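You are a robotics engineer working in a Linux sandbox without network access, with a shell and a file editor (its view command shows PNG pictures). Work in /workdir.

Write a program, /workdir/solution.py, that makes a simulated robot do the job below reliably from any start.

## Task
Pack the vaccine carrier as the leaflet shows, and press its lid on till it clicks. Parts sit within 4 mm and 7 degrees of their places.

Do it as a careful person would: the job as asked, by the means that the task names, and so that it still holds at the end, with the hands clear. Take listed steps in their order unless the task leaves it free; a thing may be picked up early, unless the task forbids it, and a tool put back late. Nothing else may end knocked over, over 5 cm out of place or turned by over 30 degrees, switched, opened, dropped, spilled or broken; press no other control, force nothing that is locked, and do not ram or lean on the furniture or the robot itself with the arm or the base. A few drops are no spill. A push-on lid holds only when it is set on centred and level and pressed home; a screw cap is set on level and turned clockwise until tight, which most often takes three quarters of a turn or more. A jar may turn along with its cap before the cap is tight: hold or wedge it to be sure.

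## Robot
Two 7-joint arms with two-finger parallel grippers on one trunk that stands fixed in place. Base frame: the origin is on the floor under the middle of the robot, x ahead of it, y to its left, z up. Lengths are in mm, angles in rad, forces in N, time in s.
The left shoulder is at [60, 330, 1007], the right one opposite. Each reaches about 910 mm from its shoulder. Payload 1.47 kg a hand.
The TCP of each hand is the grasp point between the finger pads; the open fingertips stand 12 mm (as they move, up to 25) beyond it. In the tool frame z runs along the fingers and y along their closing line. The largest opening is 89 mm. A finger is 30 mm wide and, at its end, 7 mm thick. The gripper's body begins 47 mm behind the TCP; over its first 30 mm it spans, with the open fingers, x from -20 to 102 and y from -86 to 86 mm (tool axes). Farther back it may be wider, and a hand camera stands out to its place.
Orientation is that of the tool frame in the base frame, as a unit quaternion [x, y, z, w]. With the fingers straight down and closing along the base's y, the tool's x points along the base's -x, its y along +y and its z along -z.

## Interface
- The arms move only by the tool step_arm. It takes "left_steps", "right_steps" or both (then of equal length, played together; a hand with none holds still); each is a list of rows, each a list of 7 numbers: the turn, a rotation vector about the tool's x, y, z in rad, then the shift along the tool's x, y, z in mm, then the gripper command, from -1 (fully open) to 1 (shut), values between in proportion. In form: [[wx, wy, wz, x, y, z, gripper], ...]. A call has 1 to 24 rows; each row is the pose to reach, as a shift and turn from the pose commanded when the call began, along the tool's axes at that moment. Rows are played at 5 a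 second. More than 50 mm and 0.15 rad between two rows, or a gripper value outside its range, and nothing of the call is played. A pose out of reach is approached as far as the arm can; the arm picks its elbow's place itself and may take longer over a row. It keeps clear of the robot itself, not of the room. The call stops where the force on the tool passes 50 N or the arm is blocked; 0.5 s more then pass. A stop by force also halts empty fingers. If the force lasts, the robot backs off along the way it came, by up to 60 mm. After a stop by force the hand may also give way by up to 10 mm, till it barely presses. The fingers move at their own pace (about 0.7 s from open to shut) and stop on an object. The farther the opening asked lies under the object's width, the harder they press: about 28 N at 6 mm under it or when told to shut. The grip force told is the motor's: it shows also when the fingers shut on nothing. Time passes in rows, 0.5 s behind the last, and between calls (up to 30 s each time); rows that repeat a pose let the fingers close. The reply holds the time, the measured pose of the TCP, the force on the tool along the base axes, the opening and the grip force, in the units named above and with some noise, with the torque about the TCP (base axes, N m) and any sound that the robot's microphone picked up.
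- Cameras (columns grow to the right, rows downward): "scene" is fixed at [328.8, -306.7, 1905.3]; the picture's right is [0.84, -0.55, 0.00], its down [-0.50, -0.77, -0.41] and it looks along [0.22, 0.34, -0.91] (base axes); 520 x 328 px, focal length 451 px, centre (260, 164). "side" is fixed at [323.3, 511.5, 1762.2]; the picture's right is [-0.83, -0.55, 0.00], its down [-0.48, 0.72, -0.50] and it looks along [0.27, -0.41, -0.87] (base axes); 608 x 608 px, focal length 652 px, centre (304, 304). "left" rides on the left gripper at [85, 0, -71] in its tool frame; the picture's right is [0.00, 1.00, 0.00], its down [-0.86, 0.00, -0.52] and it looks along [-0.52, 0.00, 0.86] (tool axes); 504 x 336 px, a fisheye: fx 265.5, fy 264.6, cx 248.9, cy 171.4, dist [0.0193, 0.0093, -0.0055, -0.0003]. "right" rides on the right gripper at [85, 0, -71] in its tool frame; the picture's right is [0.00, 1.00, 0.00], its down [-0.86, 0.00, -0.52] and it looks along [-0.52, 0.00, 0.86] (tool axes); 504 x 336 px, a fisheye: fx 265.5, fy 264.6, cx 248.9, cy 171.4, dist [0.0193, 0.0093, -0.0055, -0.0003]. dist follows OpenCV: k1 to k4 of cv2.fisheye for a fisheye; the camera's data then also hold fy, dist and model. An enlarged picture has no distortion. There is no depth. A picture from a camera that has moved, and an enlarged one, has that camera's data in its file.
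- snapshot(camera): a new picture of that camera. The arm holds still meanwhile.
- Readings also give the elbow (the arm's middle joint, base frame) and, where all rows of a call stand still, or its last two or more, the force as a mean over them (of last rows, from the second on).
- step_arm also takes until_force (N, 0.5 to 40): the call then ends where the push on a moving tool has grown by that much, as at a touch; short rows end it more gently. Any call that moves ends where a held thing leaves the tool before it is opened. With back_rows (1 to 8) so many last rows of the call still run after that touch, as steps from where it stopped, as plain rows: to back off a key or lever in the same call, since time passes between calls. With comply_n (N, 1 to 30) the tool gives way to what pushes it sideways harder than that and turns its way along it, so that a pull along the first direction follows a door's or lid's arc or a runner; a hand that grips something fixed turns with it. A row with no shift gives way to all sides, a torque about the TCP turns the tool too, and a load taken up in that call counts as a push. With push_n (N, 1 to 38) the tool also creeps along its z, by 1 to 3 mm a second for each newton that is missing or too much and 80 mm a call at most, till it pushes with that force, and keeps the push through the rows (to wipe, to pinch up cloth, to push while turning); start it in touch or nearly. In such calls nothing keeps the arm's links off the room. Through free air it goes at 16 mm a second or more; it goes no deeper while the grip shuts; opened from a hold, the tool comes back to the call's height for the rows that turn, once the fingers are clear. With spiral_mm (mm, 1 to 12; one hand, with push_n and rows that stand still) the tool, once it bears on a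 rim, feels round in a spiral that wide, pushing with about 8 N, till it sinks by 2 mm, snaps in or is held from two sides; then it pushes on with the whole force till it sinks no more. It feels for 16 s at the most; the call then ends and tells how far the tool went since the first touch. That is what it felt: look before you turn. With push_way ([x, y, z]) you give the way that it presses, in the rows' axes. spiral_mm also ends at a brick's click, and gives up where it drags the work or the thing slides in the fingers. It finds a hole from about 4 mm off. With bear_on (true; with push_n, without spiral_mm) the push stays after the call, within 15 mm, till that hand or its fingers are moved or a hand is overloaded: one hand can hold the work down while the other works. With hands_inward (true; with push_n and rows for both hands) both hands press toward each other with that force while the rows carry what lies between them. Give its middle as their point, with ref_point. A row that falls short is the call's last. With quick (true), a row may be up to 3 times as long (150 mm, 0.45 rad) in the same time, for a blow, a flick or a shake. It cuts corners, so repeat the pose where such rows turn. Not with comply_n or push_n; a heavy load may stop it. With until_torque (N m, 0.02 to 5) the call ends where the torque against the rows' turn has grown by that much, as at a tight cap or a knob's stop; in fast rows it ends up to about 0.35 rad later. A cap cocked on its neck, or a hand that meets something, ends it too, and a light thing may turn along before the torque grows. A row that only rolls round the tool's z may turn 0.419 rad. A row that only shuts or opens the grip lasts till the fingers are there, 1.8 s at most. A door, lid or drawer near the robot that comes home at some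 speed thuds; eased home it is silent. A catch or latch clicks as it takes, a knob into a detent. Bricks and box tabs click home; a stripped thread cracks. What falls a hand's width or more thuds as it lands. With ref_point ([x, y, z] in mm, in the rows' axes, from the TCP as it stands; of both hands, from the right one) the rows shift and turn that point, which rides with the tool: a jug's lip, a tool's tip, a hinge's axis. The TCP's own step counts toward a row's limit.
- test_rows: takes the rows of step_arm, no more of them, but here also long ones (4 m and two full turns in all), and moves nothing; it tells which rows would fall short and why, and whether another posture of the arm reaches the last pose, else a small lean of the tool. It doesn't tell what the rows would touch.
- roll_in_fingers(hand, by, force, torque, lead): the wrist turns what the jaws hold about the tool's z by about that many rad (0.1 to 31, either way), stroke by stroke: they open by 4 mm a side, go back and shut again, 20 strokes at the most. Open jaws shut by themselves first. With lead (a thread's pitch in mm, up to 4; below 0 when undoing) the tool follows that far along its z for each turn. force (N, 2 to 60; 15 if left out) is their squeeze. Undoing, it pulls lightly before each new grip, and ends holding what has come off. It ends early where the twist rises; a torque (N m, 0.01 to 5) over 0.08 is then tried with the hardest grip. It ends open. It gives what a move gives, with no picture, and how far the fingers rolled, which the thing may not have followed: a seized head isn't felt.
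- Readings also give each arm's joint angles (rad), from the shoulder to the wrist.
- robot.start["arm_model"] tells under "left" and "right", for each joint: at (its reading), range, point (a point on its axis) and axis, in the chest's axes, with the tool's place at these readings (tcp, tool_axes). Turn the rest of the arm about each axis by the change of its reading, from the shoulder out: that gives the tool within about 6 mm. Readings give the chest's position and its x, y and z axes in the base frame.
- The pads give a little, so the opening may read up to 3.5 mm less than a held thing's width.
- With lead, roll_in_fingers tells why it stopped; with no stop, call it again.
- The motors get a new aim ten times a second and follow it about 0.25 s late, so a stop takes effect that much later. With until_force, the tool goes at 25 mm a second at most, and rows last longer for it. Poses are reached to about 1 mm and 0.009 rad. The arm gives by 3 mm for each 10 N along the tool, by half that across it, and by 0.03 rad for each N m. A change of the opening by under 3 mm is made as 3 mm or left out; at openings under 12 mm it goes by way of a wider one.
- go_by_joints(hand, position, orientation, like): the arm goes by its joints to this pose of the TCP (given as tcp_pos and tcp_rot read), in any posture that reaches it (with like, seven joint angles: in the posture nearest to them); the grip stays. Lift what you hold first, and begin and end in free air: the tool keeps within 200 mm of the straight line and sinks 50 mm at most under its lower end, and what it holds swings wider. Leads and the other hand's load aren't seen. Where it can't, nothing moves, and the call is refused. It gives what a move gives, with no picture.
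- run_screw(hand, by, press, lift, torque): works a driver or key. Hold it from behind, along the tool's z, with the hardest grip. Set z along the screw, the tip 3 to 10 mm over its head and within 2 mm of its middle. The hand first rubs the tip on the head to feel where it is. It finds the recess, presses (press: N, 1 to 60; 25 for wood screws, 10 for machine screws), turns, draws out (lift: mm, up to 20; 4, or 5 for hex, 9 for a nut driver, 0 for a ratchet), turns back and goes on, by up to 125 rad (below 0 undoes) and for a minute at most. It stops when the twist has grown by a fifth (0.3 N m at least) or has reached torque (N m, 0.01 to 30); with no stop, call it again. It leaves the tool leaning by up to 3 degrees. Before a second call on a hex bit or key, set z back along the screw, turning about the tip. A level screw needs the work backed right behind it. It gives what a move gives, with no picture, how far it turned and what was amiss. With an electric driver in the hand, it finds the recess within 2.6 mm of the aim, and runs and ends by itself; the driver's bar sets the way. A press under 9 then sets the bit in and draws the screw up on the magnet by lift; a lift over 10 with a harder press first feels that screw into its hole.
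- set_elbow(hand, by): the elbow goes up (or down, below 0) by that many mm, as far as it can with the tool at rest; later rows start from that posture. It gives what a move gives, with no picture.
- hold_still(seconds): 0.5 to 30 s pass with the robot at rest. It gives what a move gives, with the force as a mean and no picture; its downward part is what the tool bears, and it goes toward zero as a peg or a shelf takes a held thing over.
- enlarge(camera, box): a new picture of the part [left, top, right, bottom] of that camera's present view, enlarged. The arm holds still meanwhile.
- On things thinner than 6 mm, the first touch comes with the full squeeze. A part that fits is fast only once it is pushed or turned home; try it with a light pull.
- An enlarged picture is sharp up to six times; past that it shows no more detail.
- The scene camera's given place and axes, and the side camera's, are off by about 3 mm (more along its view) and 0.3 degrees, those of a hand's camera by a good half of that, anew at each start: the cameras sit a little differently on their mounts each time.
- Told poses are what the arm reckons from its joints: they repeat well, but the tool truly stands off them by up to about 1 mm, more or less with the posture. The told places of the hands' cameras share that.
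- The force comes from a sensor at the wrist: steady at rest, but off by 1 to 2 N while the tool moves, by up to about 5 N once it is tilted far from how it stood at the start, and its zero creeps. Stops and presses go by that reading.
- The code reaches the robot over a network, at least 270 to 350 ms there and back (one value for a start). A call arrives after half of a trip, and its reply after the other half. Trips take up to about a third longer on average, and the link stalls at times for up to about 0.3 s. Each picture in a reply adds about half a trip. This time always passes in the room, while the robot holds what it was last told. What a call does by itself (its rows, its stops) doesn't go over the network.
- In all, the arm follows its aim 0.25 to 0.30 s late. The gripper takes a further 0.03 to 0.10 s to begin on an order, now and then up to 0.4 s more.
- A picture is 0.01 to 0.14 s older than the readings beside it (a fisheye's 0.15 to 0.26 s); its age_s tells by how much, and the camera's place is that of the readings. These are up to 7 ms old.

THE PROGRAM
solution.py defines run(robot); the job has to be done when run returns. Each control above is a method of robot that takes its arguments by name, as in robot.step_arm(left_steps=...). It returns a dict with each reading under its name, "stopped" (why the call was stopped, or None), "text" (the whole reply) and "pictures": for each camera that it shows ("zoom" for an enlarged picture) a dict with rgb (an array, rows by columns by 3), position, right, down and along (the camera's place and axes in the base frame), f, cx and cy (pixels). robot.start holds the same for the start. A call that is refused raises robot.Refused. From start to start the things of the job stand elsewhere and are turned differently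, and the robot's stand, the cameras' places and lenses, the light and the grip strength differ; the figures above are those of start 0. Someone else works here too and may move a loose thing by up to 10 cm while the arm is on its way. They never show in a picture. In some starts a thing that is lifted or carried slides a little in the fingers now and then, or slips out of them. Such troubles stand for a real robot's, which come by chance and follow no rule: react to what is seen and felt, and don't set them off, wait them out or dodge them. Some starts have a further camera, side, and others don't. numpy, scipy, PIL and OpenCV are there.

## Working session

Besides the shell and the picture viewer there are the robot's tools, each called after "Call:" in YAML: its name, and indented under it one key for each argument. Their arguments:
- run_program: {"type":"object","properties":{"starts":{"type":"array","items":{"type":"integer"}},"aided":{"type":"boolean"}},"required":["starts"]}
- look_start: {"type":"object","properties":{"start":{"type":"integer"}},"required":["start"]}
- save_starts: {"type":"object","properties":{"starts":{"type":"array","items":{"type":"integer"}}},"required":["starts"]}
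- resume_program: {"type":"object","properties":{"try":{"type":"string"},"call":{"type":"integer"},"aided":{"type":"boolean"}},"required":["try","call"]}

Start 0 reads:
t: 0.0
left_tcp_pos: [422.4, 285.6, 1048.0]
left_tcp_rot: [0.0, 1.0, 0.0, 0.0]
left_contact_force: [0.0, 0.0, 0.0]
left_moment: [0.0, 0.0, 0.0]
left_width: 88.8
left_grip_force: 0.0
left_joint angles: [0.967, -0.522, -0.668, 2.178, -0.319, 1.396, -2.716]
left_elbow: [24.2, 439.0, 1282.0]
right_tcp_pos: [380.0, -570.7, 1064.0]
right_tcp_rot: [0.0, 1.0, 0.0, 0.0]
right_contact_force: [0.0, 0.0, 0.0]
right_moment: [0.0, 0.0, 0.0]
right_width: 88.8
right_grip_force: 0.2
right_joint angles: [-0.831, -0.271, 0.161, 2.039, 0.044, 1.37, 2.457]
right_elbow: [47.0, -302.9, 1303.1]
chest position: [0.1, 0.2, 1007.1]
chest axes: [[1.0, -0.0002, 0.0], [0.0002, 1.0, 0.0], [0.0, 0.0, 1.0]]
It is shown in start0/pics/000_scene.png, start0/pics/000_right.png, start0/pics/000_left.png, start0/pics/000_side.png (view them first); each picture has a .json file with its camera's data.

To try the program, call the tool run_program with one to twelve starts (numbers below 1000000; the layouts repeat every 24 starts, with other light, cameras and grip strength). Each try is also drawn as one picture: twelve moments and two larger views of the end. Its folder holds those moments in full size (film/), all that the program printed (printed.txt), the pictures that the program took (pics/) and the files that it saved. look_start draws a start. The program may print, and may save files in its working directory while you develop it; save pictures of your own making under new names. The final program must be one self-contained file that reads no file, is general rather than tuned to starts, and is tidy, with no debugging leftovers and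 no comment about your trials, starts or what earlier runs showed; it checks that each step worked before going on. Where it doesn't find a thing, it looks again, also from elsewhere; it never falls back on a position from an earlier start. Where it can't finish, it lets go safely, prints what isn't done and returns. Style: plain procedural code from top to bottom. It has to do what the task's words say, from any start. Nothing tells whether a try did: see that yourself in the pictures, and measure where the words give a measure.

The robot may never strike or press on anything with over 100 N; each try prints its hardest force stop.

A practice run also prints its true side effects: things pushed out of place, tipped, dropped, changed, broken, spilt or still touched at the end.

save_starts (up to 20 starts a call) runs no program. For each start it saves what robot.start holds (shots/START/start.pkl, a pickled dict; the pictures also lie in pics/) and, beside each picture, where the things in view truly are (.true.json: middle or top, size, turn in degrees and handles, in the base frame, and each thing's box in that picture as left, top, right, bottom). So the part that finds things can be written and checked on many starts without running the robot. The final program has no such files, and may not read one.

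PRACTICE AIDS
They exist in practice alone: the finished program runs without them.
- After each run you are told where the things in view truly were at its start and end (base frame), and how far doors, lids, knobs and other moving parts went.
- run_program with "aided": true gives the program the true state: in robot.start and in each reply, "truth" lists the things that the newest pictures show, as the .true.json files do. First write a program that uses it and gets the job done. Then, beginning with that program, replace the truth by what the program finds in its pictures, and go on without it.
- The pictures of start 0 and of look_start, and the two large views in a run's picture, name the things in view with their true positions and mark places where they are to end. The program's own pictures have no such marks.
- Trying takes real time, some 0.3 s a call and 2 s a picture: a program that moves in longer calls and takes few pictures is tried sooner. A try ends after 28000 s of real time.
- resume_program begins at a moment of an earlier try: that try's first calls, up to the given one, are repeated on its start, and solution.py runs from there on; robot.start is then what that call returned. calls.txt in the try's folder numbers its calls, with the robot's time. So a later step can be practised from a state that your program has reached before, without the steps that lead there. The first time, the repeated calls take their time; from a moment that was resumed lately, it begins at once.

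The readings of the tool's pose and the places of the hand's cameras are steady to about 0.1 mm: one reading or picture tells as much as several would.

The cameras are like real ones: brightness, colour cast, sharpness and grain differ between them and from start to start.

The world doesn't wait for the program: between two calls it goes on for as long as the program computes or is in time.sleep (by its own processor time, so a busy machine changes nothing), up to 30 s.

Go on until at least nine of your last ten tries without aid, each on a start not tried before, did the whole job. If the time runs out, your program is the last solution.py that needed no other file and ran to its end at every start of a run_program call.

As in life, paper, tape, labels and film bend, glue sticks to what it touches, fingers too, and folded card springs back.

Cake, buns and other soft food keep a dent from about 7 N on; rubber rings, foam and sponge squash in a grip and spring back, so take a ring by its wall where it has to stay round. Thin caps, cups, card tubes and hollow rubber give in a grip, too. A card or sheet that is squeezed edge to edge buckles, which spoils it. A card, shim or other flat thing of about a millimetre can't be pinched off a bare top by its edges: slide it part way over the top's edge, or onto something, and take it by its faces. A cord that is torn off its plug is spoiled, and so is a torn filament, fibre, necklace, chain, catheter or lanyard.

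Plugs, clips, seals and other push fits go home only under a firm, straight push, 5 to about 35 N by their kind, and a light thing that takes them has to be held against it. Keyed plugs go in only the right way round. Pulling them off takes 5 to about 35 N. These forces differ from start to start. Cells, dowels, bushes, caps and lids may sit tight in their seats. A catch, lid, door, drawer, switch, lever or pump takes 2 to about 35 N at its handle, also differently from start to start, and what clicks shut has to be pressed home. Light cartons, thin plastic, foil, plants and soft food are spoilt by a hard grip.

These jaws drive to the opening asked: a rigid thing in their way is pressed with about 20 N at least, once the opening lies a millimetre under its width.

```bash
cd /workdir; ls -laR . | head -50; cat start0/pics/*.json
```

```text
.:
total 16
drwxr-xr-x  4 agent agent 4096 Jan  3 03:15 .
drwxr-xr-x 22 root  root  4096 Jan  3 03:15 ..
drwxr-xr-x  2 agent agent 4096 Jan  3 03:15 pics
drwxr-xr-x  3 agent agent 4096 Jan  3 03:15 start0

./pics:
total 8
drwxr-xr-x 2 agent agent 4096 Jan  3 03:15 .
drwxr-xr-x 4 agent agent 4096 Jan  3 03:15 ..

./start0:
total 12
drwxr-xr-x 3 agent agent 4096 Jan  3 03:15 .
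drwxr-xr-x 4 agent agent 4096 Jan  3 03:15 ..
drwxr-xr-x 2 agent agent 4096 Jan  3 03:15 pics

./start0/pics:
total 1352
drwxr-xr-x 2 agent agent   4096 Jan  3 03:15 .
drwxr-xr-x 3 agent agent   4096 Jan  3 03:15 ..
-rw-r--r-- 1 agent agent    265 Jan  1  1970 000_left.json
-rw-r--r-- 1 agent agent 221797 Jan  1  1970 000_left.png
-rw-r--r-- 1 agent agent    268 Jan  1  1970 000_right.json
-rw-r--r-- 1 agent agent 272795 Jan  1  1970 000_right.png
-rw-r--r-- 1 agent agent    195 Jan  1  1970 000_scene.json
-rw-r--r-- 1 agent agent 252640 Jan  1  1970 000_scene.png
-rw-r--r-- 1 agent agent    197 Jan  1  1970 000_side.json
-rw-r--r-- 1 agent agent 602679 Jan  1  1970 000_side.png
{"position": [338.4, 285.5, 1118.2], "right": [0.0007, 1.0, 0.0008], "down": [0.856, -0.001, 0.517], "along": [0.517, 0.0003, -0.856], "f": 265.5, "cx": 248.9, "cy": 171.4, "fy": 264.6, "dist": [0.0193, 0.0093, -0.0055, -0.0003], "model": "fisheye", "age_s": 0.167}{"position": [295.4, -571.1, 1134.7], "right": [0.0013, 1.0, 0.0009], "down": [0.8561, -0.0016, 0.5168], "along": [0.5168, 0.0, -0.8561], "f": 265.5, "cx": 248.9, "cy": 171.4, "fy": 264.6, "dist": [0.0193, 0.0093, -0.0055, -0.0003], "model": "fisheye", "age_s": 0.196}{"position": [328.8, -306.7, 1905.3], "right": [0.8383, -0.5452, 0.0], "down": [-0.4978, -0.7654, -0.4079], "along": [0.2224, 0.342, -0.913], "f": 450.6, "cx": 260.0, "cy": 164.0, "age_s": 0.052}{"position": [323.3, 511.5, 1762.2], "right": [-0.8344, -0.5512, 0.0], "down": [-0.4782, 0.7239, -0.4973], "along": [0.2741, -0.4149, -0.8676], "f": 651.6, "cx": 304.0, "cy": 304.0, "age_s": 0.053}
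```

View /workdir/start0/pics/000_scene.png

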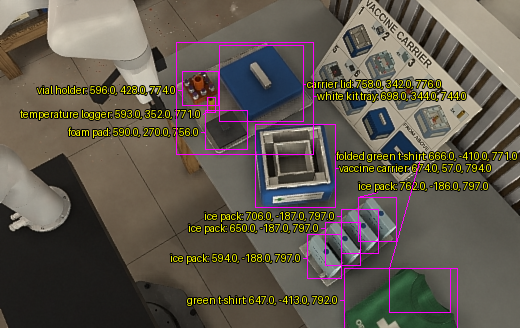

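View /workdir/start0/pics/000_side.png

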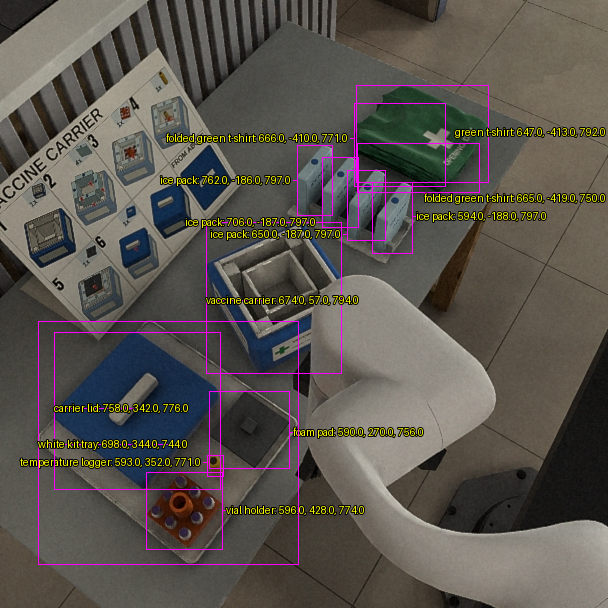

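View /workdir/start0/pics/000_left.png

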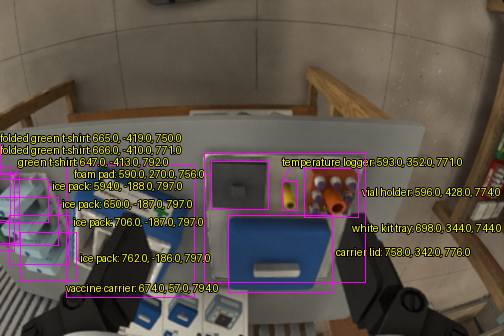

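View /workdir/start0/pics/000_right.png

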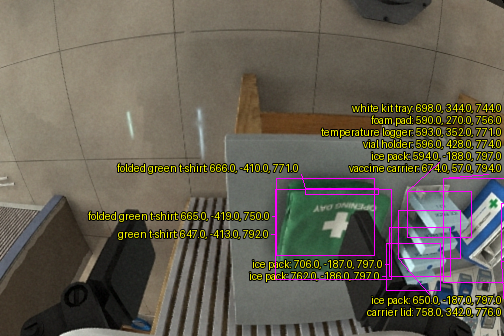

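Call:
save_starts:
  starts: [0,1,2,3,4,5,6,7,8,9,10,11]

```text
shots/0: start.pkl, pics/000_scene.true.json, pics/000_right.true.json, pics/000_left.true.json, pics/000_side.true.json
shots/1: start.pkl, pics/000_scene.true.json, pics/000_right.true.json, pics/000_left.true.json, pics/000_side.true.json
shots/2: start.pkl, pics/000_scene.true.json, pics/000_right.true.json, pics/000_left.true.json, pics/000_side.true.json
shots/3: start.pkl, pics/000_scene.true.json, pics/000_right.true.json, pics/000_left.true.json, pics/000_side.true.json
shots/4: start.pkl, pics/000_scene.true.json, pics/000_right.true.json, pics/000_left.true.json, pics/000_side.true.json
shots/5: start.pkl, pics/000_scene.true.json, pics/000_right.true.json, pics/000_left.true.json, pics/000_side.true.json
shots/6: start.pkl, pics/000_scene.true.json, pics/000_right.true.json, pics/000_left.true.json, pics/000_side.true.json
shots/7: start.pkl, pics/000_scene.true.json, pics/000_right.true.json, pics/000_left.true.json, pics/000_side.true.json
shots/8: start.pkl, pics/000_scene.true.json, pics/000_right.true.json, pics/000_left.true.json, pics/000_side.true.json
shots/9: start.pkl, pics/000_scene.true.json, pics/000_right.true.json, pics/000_left.true.json, pics/000_side.true.json
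shots/10: start.pkl, pics/000_scene.true.json, pics/000_right.true.json, pics/000_left.true.json, pics/000_side.true.json
shots/11: start.pkl, pics/000_scene.true.json, pics/000_right.true.json, pics/000_left.true.json, pics/000_side.true.json
```

```bash
cd /workdir; cat > solution.py <<'EOF'
import numpy as np
def run(robot):
    s = robot.start
    print({k: v for k, v in s.items() if k not in ('pictures',)})
    for cam, box in (('scene', [300, 0, 500, 190]), ('side', [0, 40, 250, 340]), ('scene', [240,110,350,220]), ('side',[190,210,360,380])):
        try:
            r = robot.enlarge(camera=cam, box=box)
            print(r['text'])
            print({k: (v.shape if hasattr(v,'shape') else v) for k, v in r['pictures']['zoom'].items()})
        except robot.Refused as e:
            print('refused', e)
EOF
nproc; free -g; python -V; pip list 2>/dev/null | head -50
```

```text
2
               total        used        free      shared  buff/cache   available
Mem:               3           0           3           0           0           3
Swap:              0           0           0
Python 3.13.15
```

Call:
run_program:
  starts: [0]
  aided: true

```text
start 0: the program ran to its end; ended at 2 s after 4 calls; force stops 0; side effects: none; picture: runs/002_start0/film.png
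truly, at the start (base frame, mm): vaccine carrier middle [674.0, 57.0, 794.0], turned -117.0 degrees; ice pack middle [594.0, -188.0, 797.0], turned -89.0 degrees; ice pack middle [650.0, -187.0, 797.0], turned -89.0 degrees; ice pack middle [706.0, -187.0, 797.0], turned -89.0 degrees; ice pack middle [762.0, -186.0, 797.0], turned -89.0 degrees; vial holder middle [596.0, 428.0, 774.0], turned -92.0 degrees; temperature logger middle [593.0, 352.0, 771.0], turned -92.0 degrees; foam pad middle [590.0, 270.0, 756.0], turned -92.0 degrees; carrier lid middle [758.0, 342.0, 776.0], turned -92.0 degrees; green t-shirt middle [647.0, -413.0, 792.0], its own corners (two of the hem, then the upper outer ends) [[757.0, -388.0, 795.0], [754.0, -464.0, 789.0], [675.0, -480.0, 791.0], [678.0, -351.0, 792.0]], the middle of its top edge [759.0, -411.0, 791.0], 28% lying open; white kit tray middle [698.0, 344.0, 744.0], turned -92.0 degrees; folded green t-shirt middle [666.0, -410.0, 771.0], turned -89.0 degrees; folded green t-shirt middle [665.0, -419.0, 750.0], turned -91.0 degrees
truly, at the end (base frame, mm): vaccine carrier middle [674.0, 57.0, 794.0], turned -117.0 degrees; ice pack middle [594.0, -188.0, 797.0], turned -89.0 degrees; ice pack middle [650.0, -187.0, 797.0], turned -89.0 degrees; ice pack middle [706.0, -187.0, 797.0], turned -89.0 degrees; ice pack middle [762.0, -186.0, 797.0], turned -89.0 degrees; vial holder middle [596.0, 428.0, 774.0], turned -92.0 degrees; temperature logger middle [593.0, 352.0, 771.0], turned -92.0 degrees; foam pad middle [590.0, 270.0, 756.0], turned -92.0 degrees; carrier lid middle [758.0, 342.0, 776.0], turned -92.0 degrees; green t-shirt middle [647.0, -413.0, 792.0], its own corners (two of the hem, then the upper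 outer ends) [[757.0, -388.0, 795.0], [754.0, -464.0, 789.0], [675.0, -480.0, 791.0], [678.0, -351.0, 792.0]], the middle of its top edge [759.0, -411.0, 791.0], 28% lying open; white kit tray middle [698.0, 344.0, 744.0], turned -92.0 degrees; folded green t-shirt middle [666.0, -410.0, 771.0], turned -89.0 degrees; folded green t-shirt middle [665.0, -419.0, 750.0], turned -91.0 degrees
1.0], 'yaw': -89.0, 'tilt': 0, 'foot_top_z': [761.0, 782.0]}, {'name': 'folded green t-shirt', 'centre': [665.0, -419.0, 750.0], 'size': [189.0, 229.0, 21.0], 'yaw': -91.0, 'tilt': 0, 'foot_top_z': [738.0, 762.0]}], 'arm_model': {'left': {'at': [0.96744, -0.52203, -0.66759, 2.178, -0.31887, 1.39714, -2.71643], 'range': [[-3.05433, 3.05433], [-2.02458, 2.05949], [-3.05433, 3.05433], [-0.05236, 3.15905], [-3.05433, 3.05433], [-1.65806, 3.10669], [-3.05433, 3.05433]], 'point': [[60.0, 330.0, 0.0], [60.0, 330.0, 0.0], [-22.9, 450.3, 254.0], [24.2, 439.3, 274.5], [353.1, 317.1, 287.8], [353.1, 317.1, 287.8], [422.3, 285.8, 190.8]], 'axis': [[0.0, 0.0, -1.0], [0.8234, 0.5674, 0.0], [0.2829, -0.4106, -0.8668], [0.3421, 0.8875, -0.3087], [-0.8973, 0.4061, 0.173], [0.4123, 0.9111, 0.0], [0.0001, -0.0001, 1.0]], 'slides': [False, False, False, False, False, False, False], 'tcp': [422.3, 285.8, 41.0], 'tool_axes': [[-1.0, -0.0002, 0.0001], [-0.0002, 1.0, 0.0001], [-0.0001, 0.0001, -1.0]]}, 'right': {'at': [-0.83095, -0.2707, 0.16127, 2.03889, 0.04363, 1.37043, 2.4576], 'range': [[-3.05433, 3.05433], [-2.02458, 2.05949], [-3.05433, 3.05433], [-0.05236, 3.15905], [-3.05433, 3.05433], [-1.65806, 3.10669], [-3.05433, 3.05433]], 'point': [[60.0, -330.0, 0.0], [60.0, -330.0, 0.0], [7.2, -272.1, 282.3], [47.1, -303.3, 296.2], [321.2, -522.6, 303.8], [321.2, -522.6, 303.8], [380.1, -570.7, 206.8]], 'axis':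 [[0.0, 0.0, 1.0], [0.7386, 0.6741, 0.0], [-0.1803, 0.1975, 0.9636], [0.6248, 0.7796, -0.0429], [0.7593, -0.6195, -0.1992], [0.6321, 0.7749, -0.0001], [-0.0002, 0.0, -1.0]], 'slides': [False, False, False, False, False, False, False], 'tcp': [380.1, -570.7, 57.0], 'tool_axes': [[-1.0, 0.0003, 0.0002], [0.0003, 1.0, 0.0], [-0.0002, 0.0, -1.0]]}}}
1.73 times; it has an f, cx and cy of its own
{'position': (3,), 'right': (3,), 'down': (3,), 'along': (3,), 'f': 777.9, 'cx': 71.2, 'cy': 283.1, 'age_s': 0.053, 'rgb': (328, 520, 3)}
2.03 times; it has an f, cx and cy of its own
{'position': (3,), 'right': (3,), 'down': (3,), 'along': (3,), 'f': 1320.6, 'cx': 616.1, 'cy': 535.0, 'age_s': 0.052, 'rgb': (608, 608, 3)}
2.98 times; it has an f, cx and cy of its own
{'position': (3,), 'right': (3,), 'down': (3,), 'along': (3,), 'f': 1343.6, 'cx': 155.6, 'cy': 161.0, 'age_s': 0.029, 'rgb': (328, 520, 3)}
3.58 times; it has an f, cx and cy of its own
{'position': (3,), 'right': (3,), 'down': (3,), 'along': (3,), 'f': 2330.5, 'cx': 407.7, 'cy': 336.2, 'age_s': 0.029, 'rgb': (608, 608, 3)}
```

```bash
cd /workdir; ls -R runs | head -40; cat runs/002_start0/calls.txt; python - <<'EOF'
import pickle, json
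s = pickle.load(open('shots/0/start.pkl','rb'))
for k,v in s.items():
    if k=='pictures':
        for c,p in v.items(): print(c, {a:(b.shape if hasattr(b,'shape') and b.ndim>1 else b) for a,b in p.items()})
    else: print(k, repr(v))
print(open('shots/0/pics/000_side.true.json').read())
EOF
python -c "
import cv2, scipy, numpy, PIL; print(cv2.__version__, scipy.__version__, numpy.__version__, PIL.__version__)"; python -c "import matplotlib"; python -c "import numba"; python -c "import skimage"; which gcc g++
```

```text
runs:
002_start0

runs/002_start0:
calls.txt
film
film.png
pics
printed.txt
solution.py

runs/002_start0/film:
00_0s.png
01_0s.png
02_0s.png
03_0s.png
04_0s.png
05_0s.png
06_2s.png
07_2s.png
08_2s.png
09_2s.png
10_2s.png
11_2s.png

runs/002_start0/pics:
000_left.json
000_left.png
000_right.json
000_right.png
000_scene.json
000_scene.png
000_side.json
000_side.png
001_zoom.json
001_zoom.png
002_zoom.json
002_zoom.png
003_zoom.json
003_zoom.png
1 0.2 s enlarge
2 0.6 s enlarge
3 1.1 s enlarge
4 1.6 s enlarge
stopped None
text 't: 0.0\nleft_tcp_pos: [422.4, 285.6, 1048.0]\nleft_tcp_rot: [0.0, 1.0, 0.0, 0.0]\nleft_contact_force: [0.0, 0.0, 0.0]\nleft_moment: [0.0, 0.0, 0.0]\nleft_width: 88.8\nleft_grip_force: 0.0\nleft_joint angles: [0.967, -0.522, -0.668, 2.178, -0.319, 1.396, -2.716]\nleft_elbow: [24.2, 439.0, 1282.0]\nright_tcp_pos: [380.0, -570.7, 1064.0]\nright_tcp_rot: [0.0, 1.0, 0.0, 0.0]\nright_contact_force: [0.0, 0.0, 0.0]\nright_moment: [0.0, 0.0, 0.0]\nright_width: 88.8\nright_grip_force: 0.2\nright_joint angles: [-0.831, -0.271, 0.161, 2.039, 0.044, 1.37, 2.457]\nright_elbow: [47.0, -302.9, 1303.1]\nchest position: [0.1, 0.2, 1007.1]\nchest axes: [[1.0, -0.0002, 0.0], [0.0002, 1.0, 0.0], [0.0, 0.0, 1.0]]'
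t 0.0
left_tcp_pos [422.4, 285.6, 1048.0]
left_tcp_rot [0.0, 1.0, 0.0, 0.0]
left_contact_force [0.0, 0.0, 0.0]
left_moment [0.0, 0.0, 0.0]
left_width 88.8
left_grip_force 0.0
left_joint angles [0.967, -0.522, -0.668, 2.178, -0.319, 1.396, -2.716]
left_elbow [24.2, 439.0, 1282.0]
right_tcp_pos [380.0, -570.7, 1064.0]
right_tcp_rot [0.0, 1.0, 0.0, 0.0]
right_contact_force [0.0, 0.0, 0.0]
right_moment [0.0, 0.0, 0.0]
right_width 88.8
right_grip_force 0.2
right_joint angles [-0.831, -0.271, 0.161, 2.039, 0.044, 1.37, 2.457]
right_elbow [47.0, -302.9, 1303.1]
chest position [0.1, 0.2, 1007.1]
chest axes [[1.0, -0.0002, 0.0], [0.0002, 1.0, 0.0], [0.0, 0.0, 1.0]]
scene {'position': array([ 328.8, -306.7, 1905.3]), 'right': array([ 0.8383, -0.5452,  0.    ]), 'down': array([-0.4978, -0.7654, -0.4079]), 'along': array([ 0.2224,  0.342 , -0.913 ]), 'f': 450.6, 'cx': 260.0, 'cy': 164.0, 'age_s': 0.052, 'rgb': (328, 520, 3)}
right {'position': array([ 295.4, -571.1, 1134.7]), 'right': array([1.3e-03, 1.0e+00, 9.0e-04]), 'down': array([ 0.8561, -0.0016,  0.5168]), 'along': array([ 0.5168,  0.    , -0.8561]), 'f': 265.5, 'cx': 248.9, 'cy': 171.4, 'fy': 264.6, 'dist': array([ 0.0193,  0.0093, -0.0055, -0.0003]), 'model': 'fisheye', 'age_s': 0.196, 'rgb': (336, 504, 3)}
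left {'position': array([ 338.4,  285.5, 1118.2]), 'right': array([7.e-04, 1.e+00, 8.e-04]), 'down': array([ 0.856, -0.001,  0.517]), 'along': array([ 5.17e-01,  3.00e-04, -8.56e-01]), 'f': 265.5, 'cx': 248.9, 'cy': 171.4, 'fy': 264.6, 'dist': array([ 0.0193,  0.0093, -0.0055, -0.0003]), 'model': 'fisheye', 'age_s': 0.167, 'rgb': (336, 504, 3)}
side {'position': array([ 323.3,  511.5, 1762.2]), 'right': array([-0.8344, -0.5512,  0.    ]), 'down': array([-0.4782,  0.7239, -0.4973]), 'along': array([ 0.2741, -0.4149, -0.8676]), 'f': 651.6, 'cx': 304.0, 'cy': 304.0, 'age_s': 0.053, 'rgb': (608, 608, 3)}
arm_model {'left': {'at': [0.96744, -0.52203, -0.66759, 2.178, -0.31887, 1.39714, -2.71643], 'range': [[-3.05433, 3.05433], [-2.02458, 2.05949], [-3.05433, 3.05433], [-0.05236, 3.15905], [-3.05433, 3.05433], [-1.65806, 3.10669], [-3.05433, 3.05433]], 'point': [[60.0, 330.0, 0.0], [60.0, 330.0, 0.0], [-22.9, 450.3, 254.0], [24.2, 439.3, 274.5], [353.1, 317.1, 287.8], [353.1, 317.1, 287.8], [422.3, 285.8, 190.8]], 'axis': [[0.0, 0.0, -1.0], [0.8234, 0.5674, 0.0], [0.2829, -0.4106, -0.8668], [0.3421, 0.8875, -0.3087], [-0.8973, 0.4061, 0.173], [0.4123, 0.9111, 0.0], [0.0001, -0.0001, 1.0]], 'slides': [False, False, False, False, False, False, False], 'tcp': [422.3, 285.8, 41.0], 'tool_axes': [[-1.0, -0.0002, 0.0001], [-0.0002, 1.0, 0.0001], [-0.0001, 0.0001, -1.0]]}, 'right': {'at': [-0.83095, -0.2707, 0.16127, 2.03889, 0.04363, 1.37043, 2.4576], 'range': [[-3.05433, 3.05433], [-2.02458, 2.05949], [-3.05433, 3.05433], [-0.05236, 3.15905], [-3.05433, 3.05433], [-1.65806, 3.10669], [-3.05433, 3.05433]], 'point': [[60.0, -330.0, 0.0], [60.0, -330.0, 0.0], [7.2, -272.1, 282.3], [47.1, -303.3, 296.2], [321.2, -522.6, 303.8], [321.2, -522.6, 303.8], [380.1, -570.7, 206.8]], 'axis': [[0.0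, 0.0, 1.0], [0.7386, 0.6741, 0.0], [-0.1803, 0.1975, 0.9636], [0.6248, 0.7796, -0.0429], [0.7593, -0.6195, -0.1992], [0.6321, 0.7749, -0.0001], [-0.0002, 0.0, -1.0]], 'slides': [False, False, False, False, False, False, False], 'tcp': [380.1, -570.7, 57.0], 'tool_axes': [[-1.0, 0.0003, 0.0002], [0.0003, 1.0, 0.0], [-0.0002, 0.0, -1.0]]}}
{"time_s": 0.0, "things": [{"name": "vaccine carrier", "centre": [674.0, 57.0, 794.0], "size": [190.0, 190.0, 108.0], "yaw": -117.0, "tilt": 0, "foot_top_z": [740.0, 848.0], "box": [206, 222, 341, 373]}, {"name": "ice pack", "centre": [594.0, -188.0, 797.0], "size": [94.0, 22.0, 104.0], "yaw": -89.0, "tilt": 0, "foot_top_z": [745.0, 849.0], "box": [372, 182, 412, 253]}, {"name": "ice pack", "centre": [650.0, -187.0, 797.0], "size": [94.0, 22.0, 104.0], "yaw": -89.0, "tilt": 0, "foot_top_z": [745.0, 849.0], "box": [347, 170, 385, 240]}, {"name": "ice pack", "centre": [706.0, -187.0, 797.0], "size": [94.0, 22.0, 104.0], "yaw": -89.0, "tilt": 0, "foot_top_z": [745.0, 849.0], "box": [322, 157, 358, 227]}, {"name": "ice pack", "centre": [762.0, -186.0, 797.0], "size": [94.0, 22.0, 104.0], "yaw": -89.0, "tilt": 0, "foot_top_z": [745.0, 849.0], "box": [297, 145, 332, 215]}, {"name": "vial holder", "centre": [596.0, 428.0, 774.0], "size": [78.0, 78.0, 60.0], "yaw": -92.0, "tilt": 0, "foot_top_z": [744.0, 804.0], "box": [146, 472, 222, 549]}, {"name": "temperature logger", "centre": [593.0, 352.0, 771.0], "size": [19.0, 19.0, 55.0], "yaw": -92.0, "tilt": 0, "foot_top_z": [744.0, 799.0], "box": [207, 455, 223, 476]}, {"name": "foam pad", "centre": [590.0, 270.0, 756.0], "size": [91.0, 91.0, 24.0], "yaw": -92.0, "tilt": 0, "foot_top_z": [744.0, 768.0], "box": [209, 391, 289, 468]}, {"name": "carrier lid", "centre": [758.0, 342.0, 776.0], "size": [190.0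, 190.0, 64.0], "yaw": -92.0, "tilt": 0, "foot_top_z": [744.0, 808.0], "box": [54, 332, 220, 489]}, {"name": "green t-shirt", "centre": [647.0, -413.0, 792.0], "corners": [[748.0, -512.0, 776.0], [749.0, -323.0, 800.0], [554.0, -324.0, 800.0], [547.0, -501.0, 787.0]], "top_z": 815.0, "own_corners": [[757.0, -388.0, 795.0], [754.0, -464.0, 789.0], [675.0, -480.0, 791.0], [678.0, -351.0, 792.0]], "lies_open": 0.28, "neck": [759.0, -411.0, 791.0], "box": [356, 85, 488, 182]}, {"name": "white kit tray", "centre": [698.0, 344.0, 744.0], "size": [270.0, 330.0, 9.0], "yaw": -92.0, "tilt": 0, "foot_top_z": [740.0, 749.0], "box": [38, 321, 298, 564]}, {"name": "folded green t-shirt", "centre": [666.0, -410.0, 771.0], "size": [189.0, 229.0, 21.0], "yaw": -89.0, "tilt": 0, "foot_top_z": [761.0, 782.0], "box": [354, 103, 445, 186]}, {"name": "folded green t-shirt", "centre": [665.0, -419.0, 750.0], "size": [189.0, 229.0, 21.0], "yaw": -91.0, "tilt": 0, "foot_top_z": [738.0, 762.0], "box": [357, 143, 479, 192]}]}
4.12.0 1.16.1 2.3.5 12.3.0Traceback (most recent call last):
  File "<string>", line 1, in <module>
    import matplotlib
ModuleNotFoundError: No module named 'matplotlib'
Traceback (most recent call last):
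  File "<string>", line 1, in <module>
    import numba
ModuleNotFoundError: No module named 'numba'
Traceback (most recent call last):
  File "<string>", line 1, in <module>
    import skimage
ModuleNotFoundError: No module named 'skimage'
which: no gcc in (/usr/local/sbin:/usr/local/bin:/usr/sbin:/usr/bin:/sbin:/bin)
which: no g++ in (/usr/local/sbin:/usr/local/bin:/usr/sbin:/usr/bin:/sbin:/bin)
```

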